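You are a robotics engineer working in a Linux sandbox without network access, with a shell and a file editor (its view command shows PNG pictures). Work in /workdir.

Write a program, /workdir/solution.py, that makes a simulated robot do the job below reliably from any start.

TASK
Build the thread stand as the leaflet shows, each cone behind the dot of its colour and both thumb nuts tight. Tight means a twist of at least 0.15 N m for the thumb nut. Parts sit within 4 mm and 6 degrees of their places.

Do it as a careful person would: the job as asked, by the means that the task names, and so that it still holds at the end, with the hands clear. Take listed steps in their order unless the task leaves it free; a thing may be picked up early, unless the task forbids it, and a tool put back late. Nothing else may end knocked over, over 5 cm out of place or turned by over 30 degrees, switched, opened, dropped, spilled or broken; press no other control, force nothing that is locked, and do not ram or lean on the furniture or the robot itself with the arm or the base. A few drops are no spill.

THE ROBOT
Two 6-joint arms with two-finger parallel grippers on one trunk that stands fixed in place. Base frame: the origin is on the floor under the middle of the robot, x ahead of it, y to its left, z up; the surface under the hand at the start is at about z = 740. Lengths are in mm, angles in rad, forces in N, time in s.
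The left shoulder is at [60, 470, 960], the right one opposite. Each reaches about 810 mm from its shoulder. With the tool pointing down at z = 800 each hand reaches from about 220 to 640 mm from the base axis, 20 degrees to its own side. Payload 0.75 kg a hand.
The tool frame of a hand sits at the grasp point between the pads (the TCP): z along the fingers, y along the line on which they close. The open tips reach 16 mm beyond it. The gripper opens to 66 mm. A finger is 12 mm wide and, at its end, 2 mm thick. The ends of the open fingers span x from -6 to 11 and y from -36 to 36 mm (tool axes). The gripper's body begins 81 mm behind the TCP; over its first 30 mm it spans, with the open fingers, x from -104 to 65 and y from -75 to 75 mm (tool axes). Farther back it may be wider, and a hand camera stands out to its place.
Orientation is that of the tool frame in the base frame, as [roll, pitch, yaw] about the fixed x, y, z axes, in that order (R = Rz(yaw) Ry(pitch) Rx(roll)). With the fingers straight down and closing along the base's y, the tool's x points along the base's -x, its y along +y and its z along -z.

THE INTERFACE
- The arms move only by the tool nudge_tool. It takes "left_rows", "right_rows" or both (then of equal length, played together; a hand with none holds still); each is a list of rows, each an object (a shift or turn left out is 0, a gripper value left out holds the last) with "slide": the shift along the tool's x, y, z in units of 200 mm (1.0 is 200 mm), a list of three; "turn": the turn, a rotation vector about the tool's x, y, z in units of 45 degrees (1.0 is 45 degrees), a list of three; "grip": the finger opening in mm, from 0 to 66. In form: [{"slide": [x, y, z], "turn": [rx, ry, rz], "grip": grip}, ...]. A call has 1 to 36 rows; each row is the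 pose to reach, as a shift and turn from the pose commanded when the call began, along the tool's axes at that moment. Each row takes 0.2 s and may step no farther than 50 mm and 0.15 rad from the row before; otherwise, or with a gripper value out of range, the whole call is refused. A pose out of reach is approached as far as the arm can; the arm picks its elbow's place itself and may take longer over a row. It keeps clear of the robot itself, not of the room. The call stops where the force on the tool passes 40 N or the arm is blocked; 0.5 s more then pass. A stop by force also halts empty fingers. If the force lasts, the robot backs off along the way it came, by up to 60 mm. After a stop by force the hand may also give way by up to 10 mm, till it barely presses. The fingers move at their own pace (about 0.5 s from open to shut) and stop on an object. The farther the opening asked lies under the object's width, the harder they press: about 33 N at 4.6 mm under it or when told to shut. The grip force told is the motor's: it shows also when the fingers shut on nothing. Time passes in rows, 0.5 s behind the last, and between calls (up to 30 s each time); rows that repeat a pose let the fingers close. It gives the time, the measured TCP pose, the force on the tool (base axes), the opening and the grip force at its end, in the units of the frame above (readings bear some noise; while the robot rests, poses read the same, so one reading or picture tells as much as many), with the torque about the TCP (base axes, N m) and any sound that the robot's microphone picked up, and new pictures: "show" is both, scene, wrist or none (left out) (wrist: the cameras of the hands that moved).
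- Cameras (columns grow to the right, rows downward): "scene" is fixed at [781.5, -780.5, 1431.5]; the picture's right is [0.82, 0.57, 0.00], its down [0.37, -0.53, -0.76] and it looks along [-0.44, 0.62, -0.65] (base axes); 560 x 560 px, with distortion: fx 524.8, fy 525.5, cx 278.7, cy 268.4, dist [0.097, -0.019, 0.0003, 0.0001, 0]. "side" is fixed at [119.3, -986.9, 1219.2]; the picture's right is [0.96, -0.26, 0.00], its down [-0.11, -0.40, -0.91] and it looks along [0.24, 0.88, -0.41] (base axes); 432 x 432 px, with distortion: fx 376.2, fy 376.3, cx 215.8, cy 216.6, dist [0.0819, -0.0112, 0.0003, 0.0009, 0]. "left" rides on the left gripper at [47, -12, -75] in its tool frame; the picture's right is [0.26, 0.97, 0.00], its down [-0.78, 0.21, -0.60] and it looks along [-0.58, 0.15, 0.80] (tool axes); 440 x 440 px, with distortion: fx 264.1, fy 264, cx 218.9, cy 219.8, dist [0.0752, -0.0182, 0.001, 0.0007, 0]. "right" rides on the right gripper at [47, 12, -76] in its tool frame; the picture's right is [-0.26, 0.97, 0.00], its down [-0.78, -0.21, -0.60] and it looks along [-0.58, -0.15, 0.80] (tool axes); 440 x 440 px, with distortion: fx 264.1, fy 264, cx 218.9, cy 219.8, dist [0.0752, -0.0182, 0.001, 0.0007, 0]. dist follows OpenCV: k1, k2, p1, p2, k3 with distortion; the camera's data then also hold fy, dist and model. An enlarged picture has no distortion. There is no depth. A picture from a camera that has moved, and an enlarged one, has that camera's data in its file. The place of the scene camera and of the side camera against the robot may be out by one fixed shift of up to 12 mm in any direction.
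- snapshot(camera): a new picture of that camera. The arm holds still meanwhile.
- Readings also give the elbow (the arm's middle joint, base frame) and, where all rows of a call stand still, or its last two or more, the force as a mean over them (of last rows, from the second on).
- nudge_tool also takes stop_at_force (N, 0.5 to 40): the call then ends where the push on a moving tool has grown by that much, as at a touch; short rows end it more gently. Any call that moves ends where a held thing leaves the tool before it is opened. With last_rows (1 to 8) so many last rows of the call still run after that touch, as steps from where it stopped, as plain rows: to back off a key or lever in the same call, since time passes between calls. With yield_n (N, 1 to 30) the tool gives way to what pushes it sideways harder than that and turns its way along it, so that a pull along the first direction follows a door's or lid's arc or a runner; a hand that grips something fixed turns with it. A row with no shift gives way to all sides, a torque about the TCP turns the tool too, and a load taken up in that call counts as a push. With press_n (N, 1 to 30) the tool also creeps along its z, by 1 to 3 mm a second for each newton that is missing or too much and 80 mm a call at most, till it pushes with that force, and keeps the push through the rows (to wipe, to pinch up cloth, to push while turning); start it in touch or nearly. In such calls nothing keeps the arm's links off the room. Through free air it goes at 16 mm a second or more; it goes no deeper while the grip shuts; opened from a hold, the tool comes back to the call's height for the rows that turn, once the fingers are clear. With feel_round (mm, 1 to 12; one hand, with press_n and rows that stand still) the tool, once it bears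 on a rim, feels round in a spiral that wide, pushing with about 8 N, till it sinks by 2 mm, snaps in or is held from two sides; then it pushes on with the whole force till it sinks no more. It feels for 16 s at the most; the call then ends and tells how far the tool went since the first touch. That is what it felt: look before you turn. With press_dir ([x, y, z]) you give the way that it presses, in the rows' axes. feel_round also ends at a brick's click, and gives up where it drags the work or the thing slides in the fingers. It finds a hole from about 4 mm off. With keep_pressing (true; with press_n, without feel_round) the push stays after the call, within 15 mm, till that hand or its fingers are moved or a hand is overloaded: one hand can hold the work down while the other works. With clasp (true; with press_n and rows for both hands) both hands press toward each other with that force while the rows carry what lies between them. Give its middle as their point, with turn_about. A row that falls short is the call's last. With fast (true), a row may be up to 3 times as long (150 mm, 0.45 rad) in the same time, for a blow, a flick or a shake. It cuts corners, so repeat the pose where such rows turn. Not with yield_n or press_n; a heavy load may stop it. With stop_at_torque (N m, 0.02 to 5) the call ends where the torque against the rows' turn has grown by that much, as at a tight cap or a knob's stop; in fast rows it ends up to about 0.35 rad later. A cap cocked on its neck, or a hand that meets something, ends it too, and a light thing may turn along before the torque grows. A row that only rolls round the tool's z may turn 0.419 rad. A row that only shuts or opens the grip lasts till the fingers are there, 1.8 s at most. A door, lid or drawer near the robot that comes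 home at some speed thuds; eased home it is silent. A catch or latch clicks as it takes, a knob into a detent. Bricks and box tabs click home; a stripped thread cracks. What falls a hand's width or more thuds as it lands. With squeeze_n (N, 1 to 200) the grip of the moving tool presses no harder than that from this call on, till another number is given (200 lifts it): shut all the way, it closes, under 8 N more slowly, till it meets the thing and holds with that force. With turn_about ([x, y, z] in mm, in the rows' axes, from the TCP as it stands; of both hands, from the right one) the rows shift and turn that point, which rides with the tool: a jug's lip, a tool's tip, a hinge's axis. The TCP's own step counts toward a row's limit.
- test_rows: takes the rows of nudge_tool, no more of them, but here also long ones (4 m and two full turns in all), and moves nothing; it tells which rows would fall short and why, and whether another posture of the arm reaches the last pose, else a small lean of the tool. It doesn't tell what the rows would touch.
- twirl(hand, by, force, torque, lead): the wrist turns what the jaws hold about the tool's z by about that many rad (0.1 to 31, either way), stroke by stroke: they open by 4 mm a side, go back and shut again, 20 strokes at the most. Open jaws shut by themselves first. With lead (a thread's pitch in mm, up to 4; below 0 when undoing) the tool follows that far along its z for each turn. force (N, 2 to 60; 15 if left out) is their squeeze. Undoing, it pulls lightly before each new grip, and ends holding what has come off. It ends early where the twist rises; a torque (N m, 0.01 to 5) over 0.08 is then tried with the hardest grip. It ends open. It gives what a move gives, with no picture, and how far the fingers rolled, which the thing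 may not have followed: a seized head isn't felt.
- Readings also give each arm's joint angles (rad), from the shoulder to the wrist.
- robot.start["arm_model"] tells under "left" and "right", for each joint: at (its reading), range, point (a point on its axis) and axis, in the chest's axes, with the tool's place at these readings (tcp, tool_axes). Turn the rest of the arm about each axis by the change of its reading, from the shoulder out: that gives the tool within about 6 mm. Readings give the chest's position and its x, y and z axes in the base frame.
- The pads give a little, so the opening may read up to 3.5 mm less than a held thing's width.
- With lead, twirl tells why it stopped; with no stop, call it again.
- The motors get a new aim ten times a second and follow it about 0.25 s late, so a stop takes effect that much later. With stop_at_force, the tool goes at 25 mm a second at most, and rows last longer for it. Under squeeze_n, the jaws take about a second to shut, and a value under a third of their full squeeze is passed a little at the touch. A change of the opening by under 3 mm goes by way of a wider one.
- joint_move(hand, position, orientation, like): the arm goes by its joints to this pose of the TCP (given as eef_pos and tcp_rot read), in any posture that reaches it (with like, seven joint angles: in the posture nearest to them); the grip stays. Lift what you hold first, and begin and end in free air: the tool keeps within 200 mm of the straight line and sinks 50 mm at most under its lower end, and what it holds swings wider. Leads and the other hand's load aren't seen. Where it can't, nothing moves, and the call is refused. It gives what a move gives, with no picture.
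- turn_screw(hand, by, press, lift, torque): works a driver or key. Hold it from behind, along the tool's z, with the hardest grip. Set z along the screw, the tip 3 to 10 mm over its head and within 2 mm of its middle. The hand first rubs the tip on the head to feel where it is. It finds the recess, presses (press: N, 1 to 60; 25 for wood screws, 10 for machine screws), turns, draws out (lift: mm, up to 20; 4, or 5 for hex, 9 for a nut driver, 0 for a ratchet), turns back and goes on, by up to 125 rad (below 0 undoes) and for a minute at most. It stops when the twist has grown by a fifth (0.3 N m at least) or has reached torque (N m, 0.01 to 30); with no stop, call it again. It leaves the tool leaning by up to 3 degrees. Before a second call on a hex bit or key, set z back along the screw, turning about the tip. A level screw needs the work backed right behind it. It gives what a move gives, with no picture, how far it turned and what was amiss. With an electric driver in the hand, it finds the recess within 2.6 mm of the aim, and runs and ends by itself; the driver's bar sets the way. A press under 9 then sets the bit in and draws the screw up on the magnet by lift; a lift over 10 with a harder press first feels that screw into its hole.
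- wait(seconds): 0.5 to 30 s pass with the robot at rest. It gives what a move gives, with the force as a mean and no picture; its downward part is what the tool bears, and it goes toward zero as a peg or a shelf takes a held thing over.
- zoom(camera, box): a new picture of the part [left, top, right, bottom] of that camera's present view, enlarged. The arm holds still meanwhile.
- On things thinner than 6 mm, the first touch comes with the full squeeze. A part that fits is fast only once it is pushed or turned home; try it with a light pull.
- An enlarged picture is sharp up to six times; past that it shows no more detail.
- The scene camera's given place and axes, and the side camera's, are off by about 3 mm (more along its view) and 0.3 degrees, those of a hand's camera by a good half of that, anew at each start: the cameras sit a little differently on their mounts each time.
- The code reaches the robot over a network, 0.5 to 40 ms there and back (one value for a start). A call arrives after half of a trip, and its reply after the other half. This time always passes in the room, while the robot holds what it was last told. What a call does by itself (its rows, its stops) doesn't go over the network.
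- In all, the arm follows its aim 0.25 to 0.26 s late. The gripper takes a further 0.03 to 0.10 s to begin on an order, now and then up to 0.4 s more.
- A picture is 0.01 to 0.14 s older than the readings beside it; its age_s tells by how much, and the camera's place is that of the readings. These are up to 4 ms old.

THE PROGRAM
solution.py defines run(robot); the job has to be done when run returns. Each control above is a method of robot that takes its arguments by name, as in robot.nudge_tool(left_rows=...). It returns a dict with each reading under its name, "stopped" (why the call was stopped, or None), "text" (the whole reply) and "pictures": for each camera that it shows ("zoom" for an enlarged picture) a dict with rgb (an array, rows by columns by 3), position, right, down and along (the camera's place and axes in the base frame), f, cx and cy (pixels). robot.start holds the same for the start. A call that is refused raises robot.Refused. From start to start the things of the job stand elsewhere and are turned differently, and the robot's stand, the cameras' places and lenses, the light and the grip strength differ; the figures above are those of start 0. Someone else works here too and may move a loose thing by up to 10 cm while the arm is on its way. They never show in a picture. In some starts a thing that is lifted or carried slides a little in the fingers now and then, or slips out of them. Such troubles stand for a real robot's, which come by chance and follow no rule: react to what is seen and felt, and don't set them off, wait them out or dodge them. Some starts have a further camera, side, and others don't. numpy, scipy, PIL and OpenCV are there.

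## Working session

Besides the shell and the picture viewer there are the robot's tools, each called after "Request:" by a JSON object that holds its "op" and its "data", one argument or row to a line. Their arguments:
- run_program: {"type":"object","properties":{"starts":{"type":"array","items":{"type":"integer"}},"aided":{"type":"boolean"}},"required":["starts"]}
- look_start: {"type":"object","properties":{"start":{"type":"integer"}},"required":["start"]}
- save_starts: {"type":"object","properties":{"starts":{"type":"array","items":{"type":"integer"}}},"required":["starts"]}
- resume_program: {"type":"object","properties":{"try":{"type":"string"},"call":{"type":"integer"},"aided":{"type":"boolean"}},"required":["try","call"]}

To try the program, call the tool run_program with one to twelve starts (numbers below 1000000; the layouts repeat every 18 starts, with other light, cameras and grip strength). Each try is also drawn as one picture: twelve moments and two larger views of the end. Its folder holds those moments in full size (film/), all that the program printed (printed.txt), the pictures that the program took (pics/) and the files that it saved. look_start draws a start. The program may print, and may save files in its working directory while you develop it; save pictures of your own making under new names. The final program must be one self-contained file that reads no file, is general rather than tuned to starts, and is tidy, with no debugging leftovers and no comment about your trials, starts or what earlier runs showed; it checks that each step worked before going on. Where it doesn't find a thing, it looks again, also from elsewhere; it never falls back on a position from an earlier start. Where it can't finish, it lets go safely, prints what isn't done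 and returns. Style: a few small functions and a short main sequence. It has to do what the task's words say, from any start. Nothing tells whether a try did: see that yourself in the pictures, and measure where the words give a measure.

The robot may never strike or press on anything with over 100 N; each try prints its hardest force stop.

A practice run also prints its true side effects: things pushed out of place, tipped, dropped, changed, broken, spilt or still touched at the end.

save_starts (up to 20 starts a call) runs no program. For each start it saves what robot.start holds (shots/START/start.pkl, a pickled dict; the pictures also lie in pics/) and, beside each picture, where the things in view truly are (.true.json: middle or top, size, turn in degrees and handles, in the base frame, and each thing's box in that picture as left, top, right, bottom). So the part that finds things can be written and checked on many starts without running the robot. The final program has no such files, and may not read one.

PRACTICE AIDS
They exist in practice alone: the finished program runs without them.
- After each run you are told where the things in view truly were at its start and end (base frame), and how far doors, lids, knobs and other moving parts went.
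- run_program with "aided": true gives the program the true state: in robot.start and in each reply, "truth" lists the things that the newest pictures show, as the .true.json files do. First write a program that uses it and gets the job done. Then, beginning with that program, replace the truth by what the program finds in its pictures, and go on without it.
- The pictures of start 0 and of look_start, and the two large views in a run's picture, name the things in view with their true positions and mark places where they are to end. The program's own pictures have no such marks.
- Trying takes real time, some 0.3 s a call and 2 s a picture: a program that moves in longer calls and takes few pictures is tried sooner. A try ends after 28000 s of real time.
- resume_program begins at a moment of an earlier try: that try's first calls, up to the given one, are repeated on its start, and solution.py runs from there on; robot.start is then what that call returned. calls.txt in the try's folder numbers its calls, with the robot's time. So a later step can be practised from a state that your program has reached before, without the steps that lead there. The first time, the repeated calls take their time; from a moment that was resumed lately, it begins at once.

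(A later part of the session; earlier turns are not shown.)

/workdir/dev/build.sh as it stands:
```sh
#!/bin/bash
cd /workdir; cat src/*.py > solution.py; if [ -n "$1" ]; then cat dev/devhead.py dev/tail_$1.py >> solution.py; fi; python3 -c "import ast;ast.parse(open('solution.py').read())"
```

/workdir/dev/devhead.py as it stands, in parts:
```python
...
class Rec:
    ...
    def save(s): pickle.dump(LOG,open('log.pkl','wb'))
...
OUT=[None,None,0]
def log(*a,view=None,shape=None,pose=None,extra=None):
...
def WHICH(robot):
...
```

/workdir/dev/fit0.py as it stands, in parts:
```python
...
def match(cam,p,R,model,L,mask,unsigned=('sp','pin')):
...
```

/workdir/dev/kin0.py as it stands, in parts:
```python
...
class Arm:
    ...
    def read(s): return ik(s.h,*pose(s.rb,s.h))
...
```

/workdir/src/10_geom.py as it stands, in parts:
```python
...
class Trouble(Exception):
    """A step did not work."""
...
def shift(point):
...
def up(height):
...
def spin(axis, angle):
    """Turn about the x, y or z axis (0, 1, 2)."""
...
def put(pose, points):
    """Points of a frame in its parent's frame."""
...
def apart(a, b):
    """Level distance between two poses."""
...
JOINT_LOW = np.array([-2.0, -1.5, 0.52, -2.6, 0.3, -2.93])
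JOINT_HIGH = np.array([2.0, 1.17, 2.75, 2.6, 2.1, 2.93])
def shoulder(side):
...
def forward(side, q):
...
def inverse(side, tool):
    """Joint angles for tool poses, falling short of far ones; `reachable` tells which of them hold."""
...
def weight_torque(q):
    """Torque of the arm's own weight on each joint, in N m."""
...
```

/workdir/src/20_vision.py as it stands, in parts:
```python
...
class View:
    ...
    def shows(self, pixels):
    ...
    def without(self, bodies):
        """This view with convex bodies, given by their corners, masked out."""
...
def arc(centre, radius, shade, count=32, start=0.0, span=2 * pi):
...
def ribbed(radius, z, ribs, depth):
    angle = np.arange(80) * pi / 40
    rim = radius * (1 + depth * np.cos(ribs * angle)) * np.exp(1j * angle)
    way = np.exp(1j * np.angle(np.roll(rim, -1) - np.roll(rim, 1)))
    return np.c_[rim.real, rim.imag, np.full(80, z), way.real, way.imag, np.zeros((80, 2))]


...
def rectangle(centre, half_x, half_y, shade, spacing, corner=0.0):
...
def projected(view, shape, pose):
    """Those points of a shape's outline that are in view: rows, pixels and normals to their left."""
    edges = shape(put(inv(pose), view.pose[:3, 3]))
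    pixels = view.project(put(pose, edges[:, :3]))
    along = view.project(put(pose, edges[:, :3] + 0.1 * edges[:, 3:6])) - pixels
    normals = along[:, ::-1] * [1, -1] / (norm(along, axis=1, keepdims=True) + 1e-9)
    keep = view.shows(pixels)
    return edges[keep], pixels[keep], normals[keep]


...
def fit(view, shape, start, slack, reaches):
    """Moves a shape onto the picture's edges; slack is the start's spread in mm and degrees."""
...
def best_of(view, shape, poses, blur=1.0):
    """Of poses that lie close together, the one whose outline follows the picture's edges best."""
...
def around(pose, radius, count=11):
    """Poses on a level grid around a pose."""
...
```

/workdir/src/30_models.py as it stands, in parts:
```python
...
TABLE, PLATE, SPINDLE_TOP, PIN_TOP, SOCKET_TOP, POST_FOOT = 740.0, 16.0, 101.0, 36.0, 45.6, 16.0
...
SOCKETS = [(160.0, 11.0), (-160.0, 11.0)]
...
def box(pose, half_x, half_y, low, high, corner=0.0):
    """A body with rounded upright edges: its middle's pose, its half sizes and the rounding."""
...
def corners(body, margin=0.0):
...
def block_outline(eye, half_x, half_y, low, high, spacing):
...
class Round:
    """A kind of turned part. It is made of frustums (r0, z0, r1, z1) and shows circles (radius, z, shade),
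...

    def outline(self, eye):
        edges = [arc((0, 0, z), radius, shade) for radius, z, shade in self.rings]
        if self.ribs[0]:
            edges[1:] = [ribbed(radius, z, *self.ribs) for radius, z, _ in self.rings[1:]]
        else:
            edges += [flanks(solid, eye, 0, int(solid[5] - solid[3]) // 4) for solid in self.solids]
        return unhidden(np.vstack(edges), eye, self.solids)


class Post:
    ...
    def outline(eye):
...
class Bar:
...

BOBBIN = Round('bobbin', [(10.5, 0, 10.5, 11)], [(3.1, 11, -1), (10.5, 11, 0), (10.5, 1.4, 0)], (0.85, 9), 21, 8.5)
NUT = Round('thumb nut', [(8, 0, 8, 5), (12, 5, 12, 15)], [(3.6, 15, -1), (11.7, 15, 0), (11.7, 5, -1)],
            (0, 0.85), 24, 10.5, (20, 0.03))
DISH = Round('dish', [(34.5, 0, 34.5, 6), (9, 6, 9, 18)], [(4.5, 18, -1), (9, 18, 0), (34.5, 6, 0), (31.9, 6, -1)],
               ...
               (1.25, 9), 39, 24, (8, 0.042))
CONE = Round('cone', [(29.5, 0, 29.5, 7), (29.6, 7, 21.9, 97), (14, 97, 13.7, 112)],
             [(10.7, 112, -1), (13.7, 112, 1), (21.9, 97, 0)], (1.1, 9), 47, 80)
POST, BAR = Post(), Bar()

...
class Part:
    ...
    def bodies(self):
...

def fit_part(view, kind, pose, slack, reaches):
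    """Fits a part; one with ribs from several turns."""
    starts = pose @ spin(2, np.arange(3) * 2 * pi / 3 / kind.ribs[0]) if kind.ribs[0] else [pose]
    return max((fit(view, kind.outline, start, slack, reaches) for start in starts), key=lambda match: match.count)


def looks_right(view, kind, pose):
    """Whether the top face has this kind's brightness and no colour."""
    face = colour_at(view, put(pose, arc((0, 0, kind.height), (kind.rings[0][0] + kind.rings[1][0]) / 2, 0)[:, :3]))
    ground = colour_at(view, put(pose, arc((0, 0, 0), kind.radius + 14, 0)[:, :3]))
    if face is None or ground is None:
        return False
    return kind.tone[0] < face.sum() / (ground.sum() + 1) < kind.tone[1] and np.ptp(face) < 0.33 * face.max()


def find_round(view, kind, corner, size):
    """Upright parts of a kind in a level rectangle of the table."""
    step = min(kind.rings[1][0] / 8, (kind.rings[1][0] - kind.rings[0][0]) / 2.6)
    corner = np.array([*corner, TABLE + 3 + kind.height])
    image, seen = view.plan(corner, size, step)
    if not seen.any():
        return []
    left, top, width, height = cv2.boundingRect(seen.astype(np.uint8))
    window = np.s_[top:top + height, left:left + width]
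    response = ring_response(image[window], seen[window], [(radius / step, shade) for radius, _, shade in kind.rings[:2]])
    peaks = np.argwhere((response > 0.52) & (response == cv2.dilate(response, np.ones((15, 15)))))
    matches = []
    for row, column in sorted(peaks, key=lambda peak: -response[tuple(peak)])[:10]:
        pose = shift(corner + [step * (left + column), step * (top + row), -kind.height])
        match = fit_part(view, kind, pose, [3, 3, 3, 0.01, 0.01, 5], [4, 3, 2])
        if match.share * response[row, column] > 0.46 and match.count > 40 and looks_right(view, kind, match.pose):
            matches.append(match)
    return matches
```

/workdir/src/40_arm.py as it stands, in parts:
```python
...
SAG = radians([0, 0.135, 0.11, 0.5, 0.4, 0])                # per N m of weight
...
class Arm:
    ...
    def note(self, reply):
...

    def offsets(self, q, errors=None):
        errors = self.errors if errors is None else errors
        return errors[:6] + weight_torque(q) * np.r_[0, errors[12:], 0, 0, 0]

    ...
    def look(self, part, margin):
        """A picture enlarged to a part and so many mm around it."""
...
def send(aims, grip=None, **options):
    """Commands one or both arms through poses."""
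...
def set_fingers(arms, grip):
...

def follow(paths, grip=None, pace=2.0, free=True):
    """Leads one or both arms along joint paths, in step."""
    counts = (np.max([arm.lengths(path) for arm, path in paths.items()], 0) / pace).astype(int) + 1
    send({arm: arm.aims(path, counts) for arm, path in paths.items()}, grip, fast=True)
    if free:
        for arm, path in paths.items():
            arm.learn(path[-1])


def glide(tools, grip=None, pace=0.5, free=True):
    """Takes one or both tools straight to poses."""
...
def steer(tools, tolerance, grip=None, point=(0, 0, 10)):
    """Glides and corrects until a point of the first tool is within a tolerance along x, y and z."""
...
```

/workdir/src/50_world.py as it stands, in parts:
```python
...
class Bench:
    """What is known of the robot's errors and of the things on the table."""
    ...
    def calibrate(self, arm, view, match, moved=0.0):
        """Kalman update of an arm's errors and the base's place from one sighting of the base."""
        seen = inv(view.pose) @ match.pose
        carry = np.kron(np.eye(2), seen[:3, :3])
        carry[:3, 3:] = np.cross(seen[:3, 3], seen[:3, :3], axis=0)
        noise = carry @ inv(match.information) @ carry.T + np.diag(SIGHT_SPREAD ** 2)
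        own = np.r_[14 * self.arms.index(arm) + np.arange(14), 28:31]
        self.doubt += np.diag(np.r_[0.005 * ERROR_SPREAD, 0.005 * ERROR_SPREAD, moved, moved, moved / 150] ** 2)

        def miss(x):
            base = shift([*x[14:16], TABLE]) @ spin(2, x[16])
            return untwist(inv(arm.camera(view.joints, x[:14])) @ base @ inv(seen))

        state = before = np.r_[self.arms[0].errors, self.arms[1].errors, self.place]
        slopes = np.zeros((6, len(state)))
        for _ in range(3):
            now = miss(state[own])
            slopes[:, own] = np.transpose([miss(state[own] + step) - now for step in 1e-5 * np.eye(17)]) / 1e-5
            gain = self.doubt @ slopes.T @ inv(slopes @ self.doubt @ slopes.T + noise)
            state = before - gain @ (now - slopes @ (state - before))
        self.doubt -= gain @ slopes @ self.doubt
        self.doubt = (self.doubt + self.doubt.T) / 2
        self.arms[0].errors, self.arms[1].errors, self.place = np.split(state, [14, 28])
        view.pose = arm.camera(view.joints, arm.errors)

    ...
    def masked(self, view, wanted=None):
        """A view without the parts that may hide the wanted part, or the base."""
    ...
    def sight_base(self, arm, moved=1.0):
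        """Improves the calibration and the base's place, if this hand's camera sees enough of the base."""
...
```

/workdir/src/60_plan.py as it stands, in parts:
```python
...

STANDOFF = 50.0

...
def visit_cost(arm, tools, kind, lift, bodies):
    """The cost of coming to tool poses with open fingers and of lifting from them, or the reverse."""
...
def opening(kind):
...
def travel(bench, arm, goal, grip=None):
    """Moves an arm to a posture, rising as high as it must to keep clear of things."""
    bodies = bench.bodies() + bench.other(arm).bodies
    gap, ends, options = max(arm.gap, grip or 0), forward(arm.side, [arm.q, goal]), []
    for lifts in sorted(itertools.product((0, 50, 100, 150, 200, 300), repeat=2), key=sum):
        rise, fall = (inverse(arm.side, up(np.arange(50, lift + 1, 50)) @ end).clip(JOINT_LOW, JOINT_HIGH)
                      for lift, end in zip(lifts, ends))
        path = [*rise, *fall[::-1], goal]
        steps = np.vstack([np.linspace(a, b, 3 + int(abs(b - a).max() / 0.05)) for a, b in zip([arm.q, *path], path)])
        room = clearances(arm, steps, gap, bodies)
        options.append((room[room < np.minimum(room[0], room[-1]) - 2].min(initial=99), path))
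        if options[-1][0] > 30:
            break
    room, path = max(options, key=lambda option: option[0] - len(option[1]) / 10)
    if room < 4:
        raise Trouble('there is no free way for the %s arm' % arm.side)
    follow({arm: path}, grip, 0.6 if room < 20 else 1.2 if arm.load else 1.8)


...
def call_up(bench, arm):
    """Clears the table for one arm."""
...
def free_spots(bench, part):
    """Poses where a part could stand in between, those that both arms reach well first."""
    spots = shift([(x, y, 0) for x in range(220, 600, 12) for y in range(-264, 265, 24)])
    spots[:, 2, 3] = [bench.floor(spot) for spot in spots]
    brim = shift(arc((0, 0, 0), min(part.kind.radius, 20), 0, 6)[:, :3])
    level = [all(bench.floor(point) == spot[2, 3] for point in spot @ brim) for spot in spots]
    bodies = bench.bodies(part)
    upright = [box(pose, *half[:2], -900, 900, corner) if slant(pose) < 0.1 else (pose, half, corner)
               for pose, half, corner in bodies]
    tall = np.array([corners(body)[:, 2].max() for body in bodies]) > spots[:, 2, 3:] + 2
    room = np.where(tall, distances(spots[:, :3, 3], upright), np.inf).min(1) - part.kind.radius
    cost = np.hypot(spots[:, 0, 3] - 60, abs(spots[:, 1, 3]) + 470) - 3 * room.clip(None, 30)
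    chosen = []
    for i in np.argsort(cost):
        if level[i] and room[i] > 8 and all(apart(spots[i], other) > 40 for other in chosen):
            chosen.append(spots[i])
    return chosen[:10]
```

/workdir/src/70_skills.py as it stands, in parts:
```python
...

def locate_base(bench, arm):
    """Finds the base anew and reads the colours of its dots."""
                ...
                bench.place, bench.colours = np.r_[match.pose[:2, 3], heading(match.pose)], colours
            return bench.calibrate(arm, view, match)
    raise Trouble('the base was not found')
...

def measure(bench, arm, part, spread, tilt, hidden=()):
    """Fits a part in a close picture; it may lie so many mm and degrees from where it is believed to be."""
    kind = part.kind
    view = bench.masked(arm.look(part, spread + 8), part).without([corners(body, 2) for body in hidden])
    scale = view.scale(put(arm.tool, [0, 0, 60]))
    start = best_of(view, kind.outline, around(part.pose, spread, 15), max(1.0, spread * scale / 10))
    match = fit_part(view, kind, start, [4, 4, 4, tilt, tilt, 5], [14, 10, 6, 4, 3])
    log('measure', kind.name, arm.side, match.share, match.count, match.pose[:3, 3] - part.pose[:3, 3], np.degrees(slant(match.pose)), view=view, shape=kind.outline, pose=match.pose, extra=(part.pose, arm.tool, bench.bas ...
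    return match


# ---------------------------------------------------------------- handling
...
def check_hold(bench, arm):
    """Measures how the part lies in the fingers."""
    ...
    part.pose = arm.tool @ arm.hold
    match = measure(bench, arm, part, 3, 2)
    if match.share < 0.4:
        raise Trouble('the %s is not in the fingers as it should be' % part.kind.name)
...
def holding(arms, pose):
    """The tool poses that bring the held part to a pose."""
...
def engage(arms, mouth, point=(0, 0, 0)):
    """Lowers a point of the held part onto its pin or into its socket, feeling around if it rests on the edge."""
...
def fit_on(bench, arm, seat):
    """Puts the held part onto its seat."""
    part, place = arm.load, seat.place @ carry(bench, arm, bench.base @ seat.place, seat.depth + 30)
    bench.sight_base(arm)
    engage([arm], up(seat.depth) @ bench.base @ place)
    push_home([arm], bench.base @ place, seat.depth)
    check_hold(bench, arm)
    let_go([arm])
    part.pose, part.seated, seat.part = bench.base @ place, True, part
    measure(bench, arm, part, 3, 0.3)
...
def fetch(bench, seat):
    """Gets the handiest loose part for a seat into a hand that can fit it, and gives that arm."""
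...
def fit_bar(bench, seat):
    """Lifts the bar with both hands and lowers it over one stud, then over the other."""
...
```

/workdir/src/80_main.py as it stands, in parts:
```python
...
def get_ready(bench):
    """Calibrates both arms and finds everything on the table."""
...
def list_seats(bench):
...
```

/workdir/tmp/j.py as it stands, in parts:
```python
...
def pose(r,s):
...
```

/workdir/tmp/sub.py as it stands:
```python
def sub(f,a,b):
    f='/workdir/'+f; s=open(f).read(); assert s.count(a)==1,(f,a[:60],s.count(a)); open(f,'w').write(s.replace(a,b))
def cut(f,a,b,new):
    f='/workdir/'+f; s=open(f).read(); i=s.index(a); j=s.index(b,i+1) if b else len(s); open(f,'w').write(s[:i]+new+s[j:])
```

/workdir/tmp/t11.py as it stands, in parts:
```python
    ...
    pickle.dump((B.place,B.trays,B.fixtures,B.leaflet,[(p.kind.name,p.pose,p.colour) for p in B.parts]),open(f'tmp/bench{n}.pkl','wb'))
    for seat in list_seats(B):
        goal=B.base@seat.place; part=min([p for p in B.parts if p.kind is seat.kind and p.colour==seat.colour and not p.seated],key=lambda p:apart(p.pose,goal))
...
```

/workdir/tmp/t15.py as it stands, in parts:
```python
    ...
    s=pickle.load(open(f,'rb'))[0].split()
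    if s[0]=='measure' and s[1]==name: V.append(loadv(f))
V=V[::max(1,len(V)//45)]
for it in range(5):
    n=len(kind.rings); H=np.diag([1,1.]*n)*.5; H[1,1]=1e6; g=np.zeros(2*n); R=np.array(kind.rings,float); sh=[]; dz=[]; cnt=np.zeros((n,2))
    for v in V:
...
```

View /workdir/tmp/a.png

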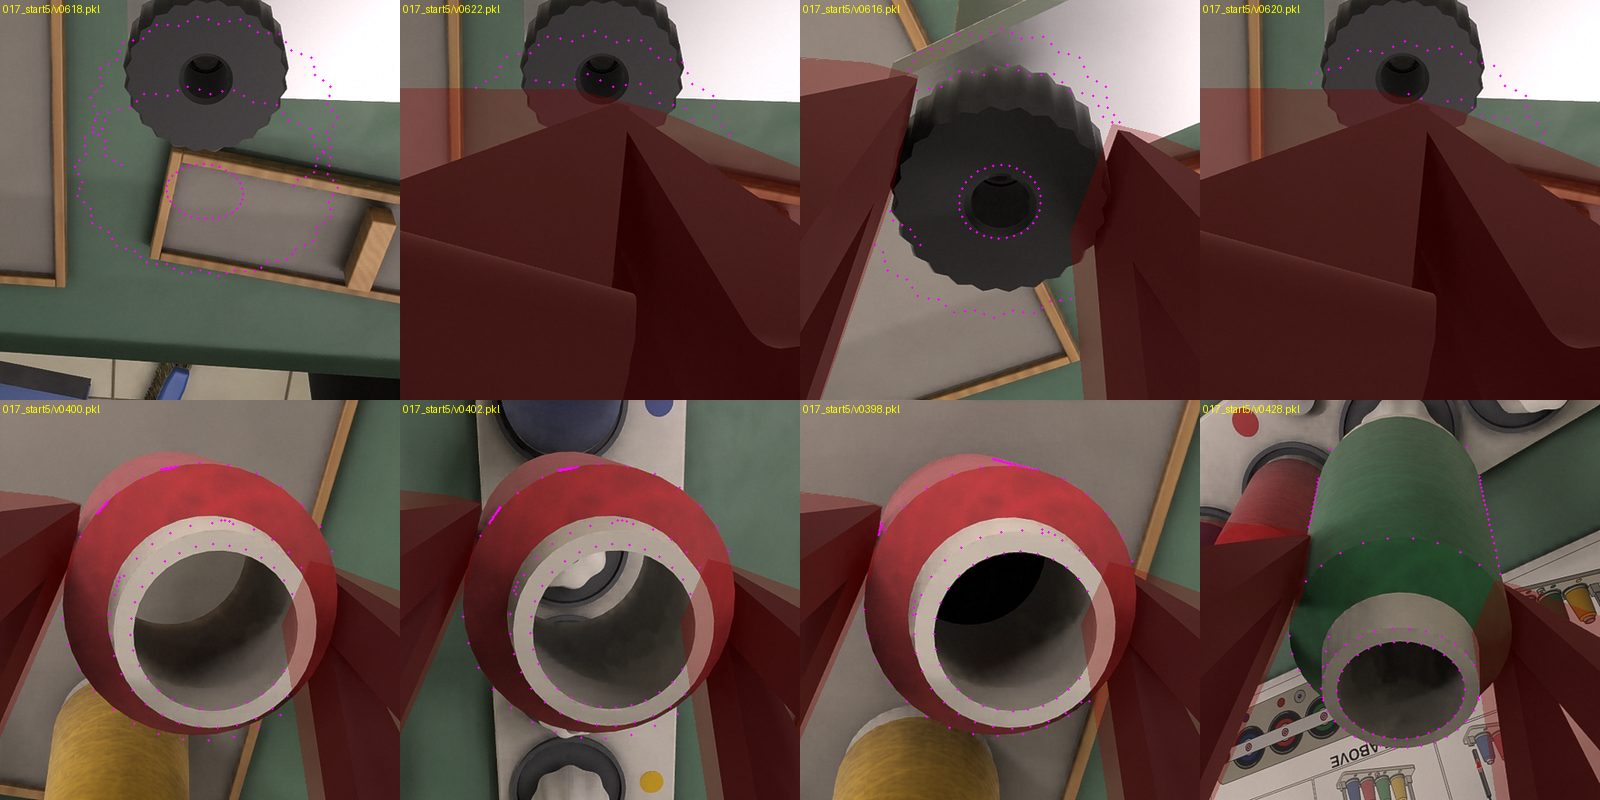

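```bash
cd /workdir && python3 - <<'E'
exec(open('tmp/sub.py').read())
sub('src/20_vision.py',"angle = np.arange(80) * pi / 40","angle = np.arange(96) * pi / 48")
sub('src/20_vision.py',"np.full(80, z), way.real, way.imag, np.zeros((80, 2))]","np.full(96, z), way.real, way.imag, np.zeros((96, 2))]")
sub('src/30_models.py',"(20, 0.03)","(24, 0.022)")
sub('src/20_vision.py','''    keep = view.shows(pixels)
    return edges[keep]''','''    keep = np.unique(pixels // 3 @ [1, 1e4], return_index=True)[1]
    keep = keep[view.shows(pixels[keep])]
    return edges[keep]''')
sub('src/20_vision.py','"""Those points of a shape\'s outline that are in view: rows','"""The points of a shape\'s outline that are in view, thinned out: rows')
sub('tmp/t15.py',"H[1,1]=1e6;","H[1,1]=H[2,2]=1e6;")
sub('tmp/t15.py',"s[1]==name:","s[1]==name and float([x for x in s if x[:2] in('0.','1.')][0])>.3:")
E
python3 tmp/t15.py cone '017_start5' '[(10.9, 112, -1), (13.5, 112, 0), (22, 97, 0),(29.5,8,0)]' '[(29.3, 9, 21.9, 96), (14, 97, 13.5, 111)]' 2>/dev/null; cp tmp/a.png tmp/b.png; python3 tmp/t15.py thumb '017_start*' '[(3.7, 15, -1), (11.75, 15, 0), (11.75, 5, -1)]' '[(11.2,5.5,11.2,14)]' 2>/dev/null; python3 -c "
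from PIL import Image
a=Image.open('tmp/a.png');b=Image.open('tmp/b.png');a.paste(b.crop((0,0,1600,400)),(0,400));a.save('tmp/a.png')"; grep -h "measure holder" runs/017_start5/out.txt | cut -d' ' -f6- | sed -n '1p;6p;7p;12p;13p;18p'
```

```text
[[10.9, 112.0], [13.5, 111.95], [21.96, 97.03], [29.45, 7.74]] share 0.78 min 0.55 [0.99 0.79 0.75 0.57] dz hover 1.7+-0.5 held 2.0+-0.5
[[10.9, 112.0], [13.5, 111.95], [21.94, 96.98], [29.53, 7.59]] share 0.81 min 0.54 [1.   0.81 0.85 0.62] dz hover 1.8+-0.4 held 1.8+-0.3
[[3.76, 15.0], [11.75, 14.82], [11.86, 4.72]] share 0.66 min 0.61 [0.24 0.78 0.66] dz hover 1.9+-2.1 held 2.4+-1.2
[[3.88, 15.0], [11.75, 14.6], [12.09, 4.45]] share 0.77 min 0.54 [0.47 0.86 0.74] dz hover 2.5+-1.8 held 2.2+-1.8
0.94 120 [0.5 3.7 0.5] 0.17
0.89 112 [-0.1 -0.7 0.5] 0.13
0.96 112 [0.2 1.8 0.6] 0.09
0.83 96 [ 0. -1.3 0.8] 0.12
0.93 114 [-1.2 3.5 0.2] 0.35
0.79 100 [ 0.8 -0.4 0.4] 0.13
```

View /workdir/tmp/a.png

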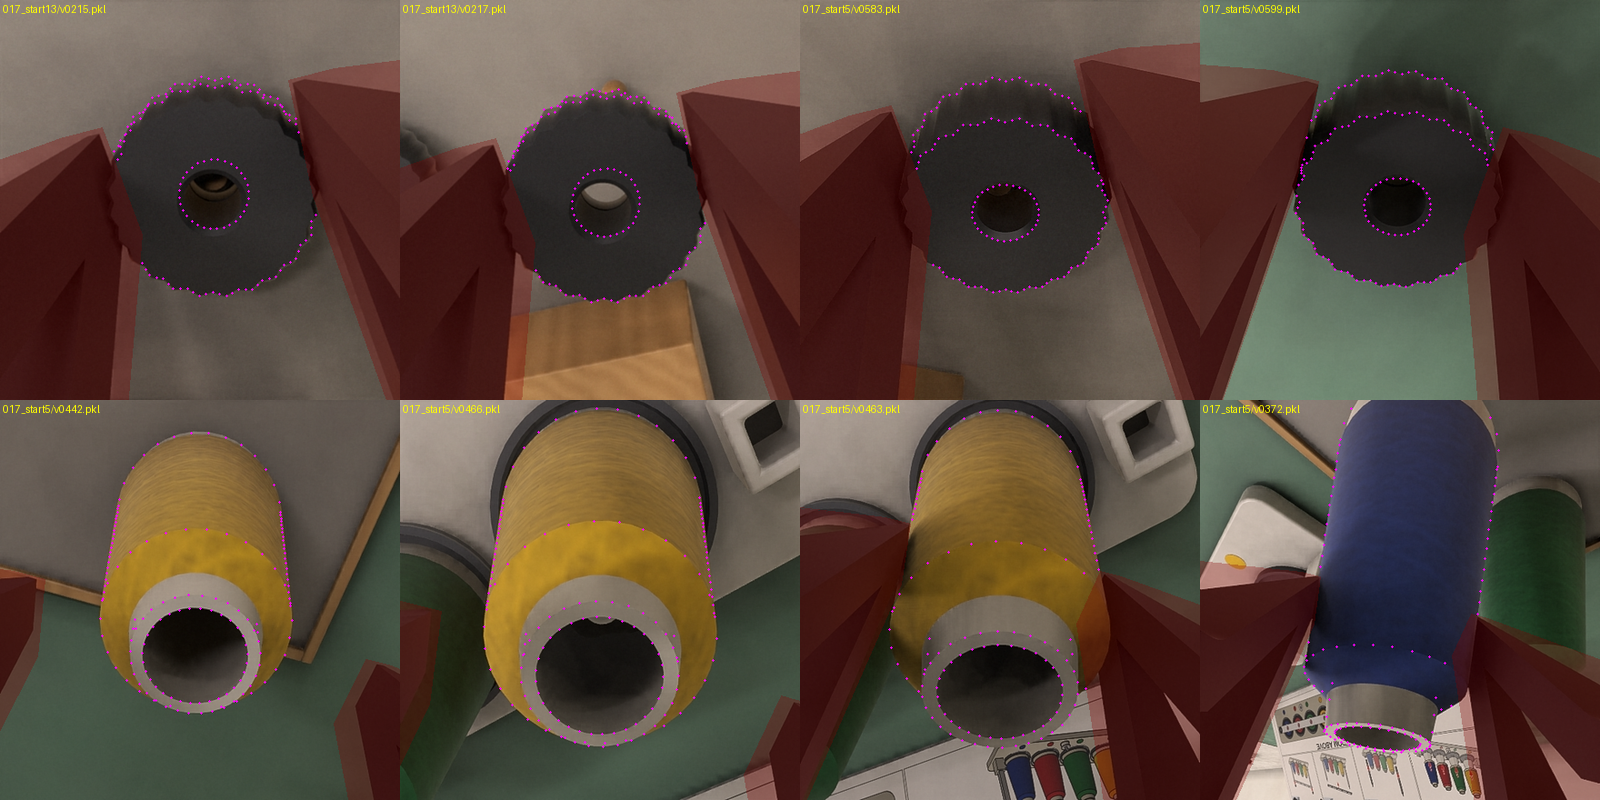

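```bash
cd /workdir && python3 - <<'E'
exec(open('tmp/sub.py').read())
sub('src/30_models.py','''    def outline(self, eye):
        edges = [arc((0, 0, z), radius, shade) for radius, z, shade in self.rings]
        if self.ribs[0]:
            edges[1:] = [ribbed(radius, z, *self.ribs) for radius, z, _ in self.rings[1:]]''','''    def outline(self, eye, relief=1):
        edges = [arc((0, 0, z), radius, shade) for radius, z, shade in self.rings]
        if self.ribs[0]:
            edges[1:] = [ribbed(radius, z, self.ribs[0], relief * self.ribs[1]) for radius, z, _ in self.rings[1:]]''')
cut('src/30_models.py','def fit_part(','def looks_right(','''def fit_part(view, kind, pose, slack, reaches):
    """Fits a part; one with ribs first without them, and then from several turns."""
    if not kind.ribs[0]:
        return fit(view, kind.outline, pose, slack, reaches)
    smooth = fit(view, lambda eye: kind.outline(eye, 0), pose, [*slack[:5], 0.01], reaches[:1] * 3).pose
    starts = [pose, *(smooth @ spin(2, np.arange(3) * 2 * pi / 3 / kind.ribs[0]))]
    return max((fit(view, kind.outline, start, slack, reaches[-3:]) for start in starts), key=lambda match: match.count)


''')
cut('src/30_models.py',"NUT = Round(","DISH = ",'''NUT = Round('thumb nut', [(8, 0, 8, 5), (12, 5, 12, 15)], [(3.2, 15, -1), (11.75, 14.9, 0), (11.75, 5, -1)],
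            (0, 0.85), 24, 10.5, (24, 0.022))
''')
cut('src/30_models.py',"CONE = Round(","POST, BAR = ",'''CONE = Round('cone', [(29.5, 0, 29.5, 7), (29.6, 7, 22.1, 97), (14.6, 97, 13.7, 112)],
             [(11, 112, -1), (13.65, 112, 1), (14.5, 104, 1), (22.15, 97, 0), (29.7, 7, 0)], (1.1, 9), 47, 80)
''')
E
python3 tmp/t15.py cone '017_start5' 2>/dev/null | tail -1; python3 tmp/t15.py thumb '017_start*' '[(3.2, 14.5, -1), (11.75, 15, 0), (11.75, 5, -1)]' '[(11.2,5.5,11.2,14)]' 2>/dev/null; python3 tmp/t14.py thumb '017_start*' | head -8
```

```text
[[11.01, 112.0], [13.65, 111.98], [14.95, 102.87], [22.18, 96.78], [29.99, 5.36]] share 0.74 min 0.49 [0.99 0.68 0.94 0.88 0.65] dz hover 0.7+-0.7 held 1.3+-0.3
[[3.26, 14.5], [11.75, 15.08], [11.85, 4.95]] share 0.71 min 0.56 [0.63 0.74 0.68] dz hover 2.4+-1.6 held 2.4+-1.3
[[3.34, 14.5], [11.75, 15.21], [12.13, 5.06]] share 0.83 min 0.59 [0.79 0.86 0.72] dz hover 1.6+-1.9 held 1.6+-1.8
start13/v0209   0.73 122 z 750.8 tilt 0.1  | start13/v0215 H 0.55 74 z 750.3 tilt 6.2 [-1.5 -0.1 19.6]
start13/v0217 H 0.58 77 z 795.6 tilt 7.2 [-1.4  0.  19.2] | start5/v0578   0.70 124 z 746.8 tilt 0.1 
start5/v0583 H 0.64 93 z 748.3 tilt 1.3 [-2.1  0.4 20. ] | start5/v0585 H 0.65 90 z 794.0 tilt 3.2 [-0.9  0.7 18.8]
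start5/v0587 H 0.59 81 z 783.0 tilt 1.5 [-1.2  0.9 18.9] | start5/v0594   0.73 129 z 742.7 tilt 0.0 
start5/v0599 H 0.68 102 z 741.2 tilt 1.2 [ 0.6  0.1 22.2] | start5/v0601 H 0.69 104 z 787.9 tilt 2.9 [ 1.2 -0.2 22.1]
start5/v0603 H 0.67 100 z 1013.8 tilt 3.0 [ 1.2 -0.1 22.1] | start5/v0611 H 0.64 97 z 978.9 tilt 3.4 [ 1.3 -0.1 22.1]
start5/v0613 H 0.70 104 z 979.1 tilt 2.4 [ 1.3 -0.1 22. ] | start5/v0616 H 0.63 94 z 974.1 tilt 3.0 [ 1.1  0.1 22.3]
start5/v0618 H 0.17 31 z 1000.8 tilt 7.2 [-2.2  2.2 34.6] | start5/v0620 H 0.23 6 z 1011.4 tilt 0.7 [-0.8  0.6 24.8]
```

View /workdir/tmp/a.png

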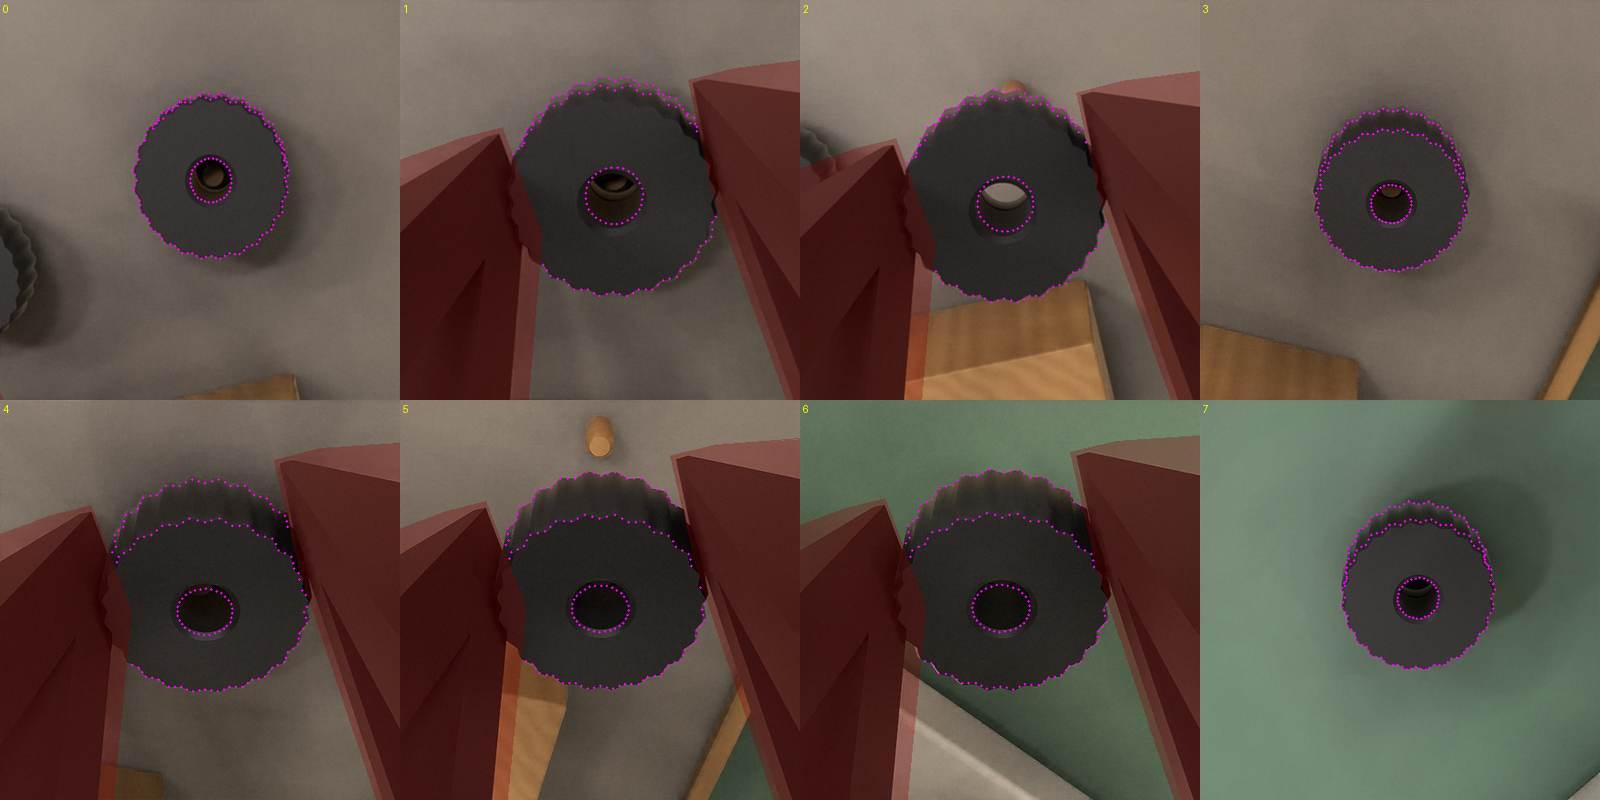

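```bash
cd /workdir && python3 - <<'E'
exec(open('tmp/sub.py').read())
sub('src/30_models.py',"[(3.2, 15, -1), (11.75, 14.9, 0), (11.75, 5, -1)]","[(3.3, 15, -1), (11.85, 15.2, 0), (12.1, 5.2, -1)]")
sub('src/30_models.py',"(0, 0.85), 24, 10.5, (24, 0.022))","(0, 0.85), 24.5, 10.5, (24, 0.022))")
sub('src/30_models.py',"(14.5, 104, 1), (22.15, 97, 0), (29.7, 7, 0)]","(14.95, 103, 1), (22.15, 97, 0), (29.8, 7, 0)]")
sub('src/30_models.py',"POST, BAR = Post(), Bar()","""STUD = Round('stud', [(2.95, 0, 2.95, 12)], [(1.8, 12, 0), (2.95, 10.8, 0)], None, 6, 6)
POST, BAR, SOCKET = Post(), Bar(), Socket()""")
sub('src/30_models.py',"BOBBIN = Round(",'''class Socket:
    name, height, radius, width, ribs = 'socket', SOCKET_TOP, 15.0, 22.0, (0, 0)
    turns, grips = Post.turns, grips(34, [0, -15, 15, -30, 30, -45, 45])

    @staticmethod
    def outline(eye):
        mouth = rectangle((0, 0, SOCKET_TOP - 0.5), 6.6, 6.6, -1, 1, 1.5)
        return np.vstack([block_outline(eye, 10.6, 10.6, PLATE, SOCKET_TOP - 0.5, 1.5), mouth])


BOBBIN = Round(''')
sub('src/50_world.py',"""        self.arms[0].errors, self.arms[1].errors, self.place = np.split(state, [14, 28])
""","""        former = self.base
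        self.arms[0].errors, self.arms[1].errors, self.place = np.split(state, [14, 28])
        for part in self.parts:
            part.pose = self.base @ inv(former) @ part.pose if part.seated else part.pose
""")
sub('src/60_plan.py',"    if room < 4:","    if room < 0:")
sub('src/60_plan.py',"for x in range(220, 600, 12)","for x in range(250, 600, 12)")
cut('src/70_skills.py',"def measure(","    log('measure'",'''def measure(bench, arm, part, spread, tilt, hidden=()):
    """Fits a part in a close picture; it may lie so many mm and degrees from where it is believed to be."""
    kind, slack = part.kind, [4, 4, 4, tilt, tilt, 5]
    if kind is POST and part.pose[2, 3] < TABLE + SOCKET_TOP - 10:
        hidden = [*hidden, box(part.pose, 6, 6, 0, 30)]
    view = bench.masked(arm.look(part, spread + 8), part).without([corners(body, 2) for body in hidden])
    scale = view.scale(put(arm.tool, [0, 0, 60]))
    start = best_of(view, kind.outline, around(part.pose, spread, 15), max(1.0, spread * scale / 10))
    near, far = fit_part(view, kind, part.pose, slack, [4, 3, 3]), fit_part(view, kind, start, slack, [14, 10, 6, 4, 3])
    match = far if far.count > 1.1 * near.count else near
''')
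sub('src/70_skills.py',"    match = measure(bench, arm, part, 3, 2)\n","    match = measure(bench, arm, part, 3, min(2, max(part.kind.height, part.kind.radius) / 30))\n")
s=open('src/70_skills.py').read()
s+='''def start_thread(bench, arm, post):
    """Sets the held nut on a post's stud and turns it until it holds against a light pull."""
    nut, hold = arm.load, arm.hold
    mouths = shift(post.top) @ nut.kind.turns
    q = inverse(arm.side, mouths @ inv(hold))
    mouth = mouths[np.where(q[:, 5] > JOINT_LOW[5] + 0.1, q[:, 5], 9).argmin()]
    travel(bench, arm, inverse(arm.side, up(12) @ mouth @ inv(hold) @ shift([-25, 0, 0])))
    check_hold(bench, arm)
    match = measure(bench, arm, Part(STUD, up(-STUD.height) @ mouth), 3, 0.1, nut.bodies)
    if match.share > 0.5:
        mouth[:3, 3] = put(match.pose, [0, 0, STUD.height])
    for k in range(5):
        spot = shift(0.9 * np.sqrt(k) * np.array([np.cos(2.4 * k), np.sin(2.4 * k), 0])) @ mouth
        steer(holding([arm], up(9) @ spot), (2, 2, 4), point=arm.hold[:3, 3])
        steer(holding([arm], up(4) @ spot), (0.8, 0.8, 4), point=arm.hold[:3, 3])
        glide(holding([arm], up(-8) @ spot), pace=0.1, free=False)
        log('touch', (arm.tool @ arm.hold)[:3, 3] - mouth[:3, 3], arm.reply[arm.side + '_wrist_force'])
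        angle = JOINT_HIGH[5] - 0.1 - arm.q[5]
        roll(arm, angle)
        log('rolled', (arm.tool @ arm.hold)[:3, 3] - mouth[:3, 3], arm.reply[arm.side + '_wrist_force'], arm.reply[arm.side + '_torque'])
        turned = arm.tool
        glide({arm: up(9) @ turned}, pace=0.1, free=False)
        log('pulled', (arm.tool @ arm.hold)[:3, 3] - mouth[:3, 3], arm.reply[arm.side + '_wrist_force'])
        if arm.tool[2, 3] < turned[2, 3] + 3.5:
            return glide({arm: turned}, pace=0.1, free=False)
        roll(arm, -angle)
    raise Trouble('the thumb nut does not catch its thread')


def screw_on(bench, arm, seat):
    """Runs the held nut down its stud and tightens it."""
    nut = arm.load
    post = min((part for part in bench.parts if part.kind is POST), key=lambda p: apart(p.pose, bench.base @ seat.place))
    start_thread(bench, arm, post)
    for _ in range(5):
        arm.note(arm.robot.twirl(hand=arm.side, by=31, force=15, torque=0.3, lead=1))
        log('twirl', (arm.tool @ arm.hold)[:3, 3] - post.top, arm.gap, arm.reply['stopped'], {k: v for k, v in arm.reply.items() if not k.startswith(('left', 'right', 'chest', 'text', 'pict', 'stopped'))})
        if arm.reply['stopped']:
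            break
    arm.load = None
    send({arm: (arm.aim @ up(-25))[None]}, opening(NUT))
    arm.settle()
    nut.pose, nut.seated, seat.part = shift(post.top - [0, 0, seat.depth]), True, nut
    measure(bench, arm, nut, 3, 0.3)


def draw_base_closer(bench):
    """Slides the base by a socket if an upright hand could not reach that socket's nut."""
    for arm in bench.arms:
        socket = min(bench.base @ shift([(*at, 0) for at in SOCKETS]), key=lambda at: apart(at, shift(shoulder(arm.side))))
        way = (shoulder(arm.side) - socket[:3, 3]) * [1, 1, 0]
        if norm(way) > NUT_REACH + 8:
            slide = shift(way * (1 - NUT_REACH / norm(way)))
            tools = (socket @ SOCKET.turns[:, None] @ SOCKET.grips).reshape(-1, 4, 4)
            cost = visit_cost(arm, tools, SOCKET, 30, bench.bodies())
            if np.isinf(cost.min()):
                raise Trouble('the base is out of reach')
            tool = tools[cost.argmin()]
            call_up(bench, arm)
            travel(bench, arm, inverse(arm.side, tool @ up(-STANDOFF)), opening(SOCKET))
            steer({arm: tool @ up(-25)}, 3)
            steer({arm: tool}, 2)
            set_fingers([arm], 0)
            glide({arm: slide @ tool}, pace=0.1, free=False)
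            log('drawn', norm(way), arm.tool[:3, 3] - (slide @ tool)[:3, 3], arm.reply[arm.side + '_wrist_force'])
            set_fingers([arm], opening(SOCKET))
            glide({arm: arm.tool @ up(-STANDOFF)})
            locate_base(bench, arm, 50)


'''
open('src/70_skills.py','w').write(s)
sub('src/70_skills.py',"def locate_base(bench, arm):","def locate_base(bench, arm, moved=0):")
sub('src/70_skills.py',"return bench.calibrate(arm, view, match)","return bench.calibrate(arm, view, match, moved)")
sub('src/60_plan.py',"STANDOFF = 50.0","STANDOFF, NUT_REACH = 50.0, 535.0")
sub('src/40_arm.py','''def follow(''','''def roll(arm, angle):
    """Turns the tool about its own axis."""
    send({arm: arm.aim @ spin(2, np.linspace(0, angle, 2 + int(abs(angle) / 0.3))[1:])})


def follow(''')
sub('src/40_arm.py','''    def offsets(self''','''    def settle(self):
        """Makes the present pose the commanded one."""
        self.aim = forward(self.side, self.reading - SAG * weight_torque(self.reading))
        angles = Rotation.from_matrix(self.aim[:3, :3]).as_euler('xyz')
        self.note(self.robot.joint_move(hand=self.side, position=self.aim[:3, 3].tolist(), orientation=angles.tolist()))

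    def offsets(self''')
open('src/80_main.py','a').write('''def fill(bench, seat):
    if seat.kind is BAR:
        fit_bar(bench, seat)
    elif seat.kind is NUT:
        screw_on(bench, fetch(bench, seat), seat)
    else:
        fit_on(bench, fetch(bench, seat), seat)
''')
sub('src/70_skills.py',"""    bench.sight_base(arm)
    engage([arm], up(seat.depth)""","""    bench.sight_base(arm)
    if part.kind is POST:
        glide({arm: arm.tool @ shift([-25, 0, 0])})
        check_hold(bench, arm)
        measure(bench, arm, Part(SOCKET, up(-POST_FOOT) @ bench.base @ place), 4, 0.1, part.bodies)
    engage([arm], up(seat.depth)""")
E
cat > dev/tail_b.py <<'E'
def run(robot):
    rb=OUT[1]=Rec(robot); t0=time.time(); n=WHICH(robot)
    try:
        B=Bench(rb); get_ready(B)
        log([p.kind.name+str(p.colour or '') for p in B.parts])
        draw_base_closer(B)
        for seat in list_seats(B):
            if n>=0 and seat.kind not in (POST,BAR,NUT): continue
            log('=== seat',seat.kind.name,seat.place[:3,3]); fill(B,seat)
    except Exception as e: log(traceback.format_exc().replace('~','').replace('^','')[-400:]); print(repr(e))
    finally: rb.save(); print(round(time.time()-t0))
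E
dev/build.sh b; sed -i "s/^    for seat in list_seats(B):/    for seat in []:/" tmp/t11.py; python3 tmp/t11.py
```

```text
0 wall 630 ppgbygrddddhhhhttb 6s  0s
1 wall 675 ppgyrbgddddhhhhttb 7s  0s
3 wall 685 ppgygrbddddhhhhttb 7s  0s
5 wall 670 ppggbryddddhhhhtt 6s  0s
7 wall 725 ppgbyrgddddhhhhttb 6s  0s
9 wall 620 ppgrybgddddhhhhtt 7s  0s
13 wall 675 ppggybrddddhhhhttb 6s  0s
16 wall 620 ppgybrgddddhhhhtt 6s  0s
```

```bash
cd /workdir && sed -i 's/and match.count > 40 and looks_right/and match.count > 28 and looks_right/' src/30_models.py && python3 tmp/t11.py | cut -d' ' -f1,4 | tr '\n' ';'; dev/build.sh b
```

```text
0 ppgbygrddddhhhhttb;1 ppgyrbgddddhhhhttb;3 ppgygrbddddhhhhttb;5 ppggbryddddhhhhttb;7 ppgbyrgddddhhhhttb;9 ppgrybgddddhhhhttb;13 ppggybrddddhhhhttb;16 ppgybrgddddhhhhttb;
```

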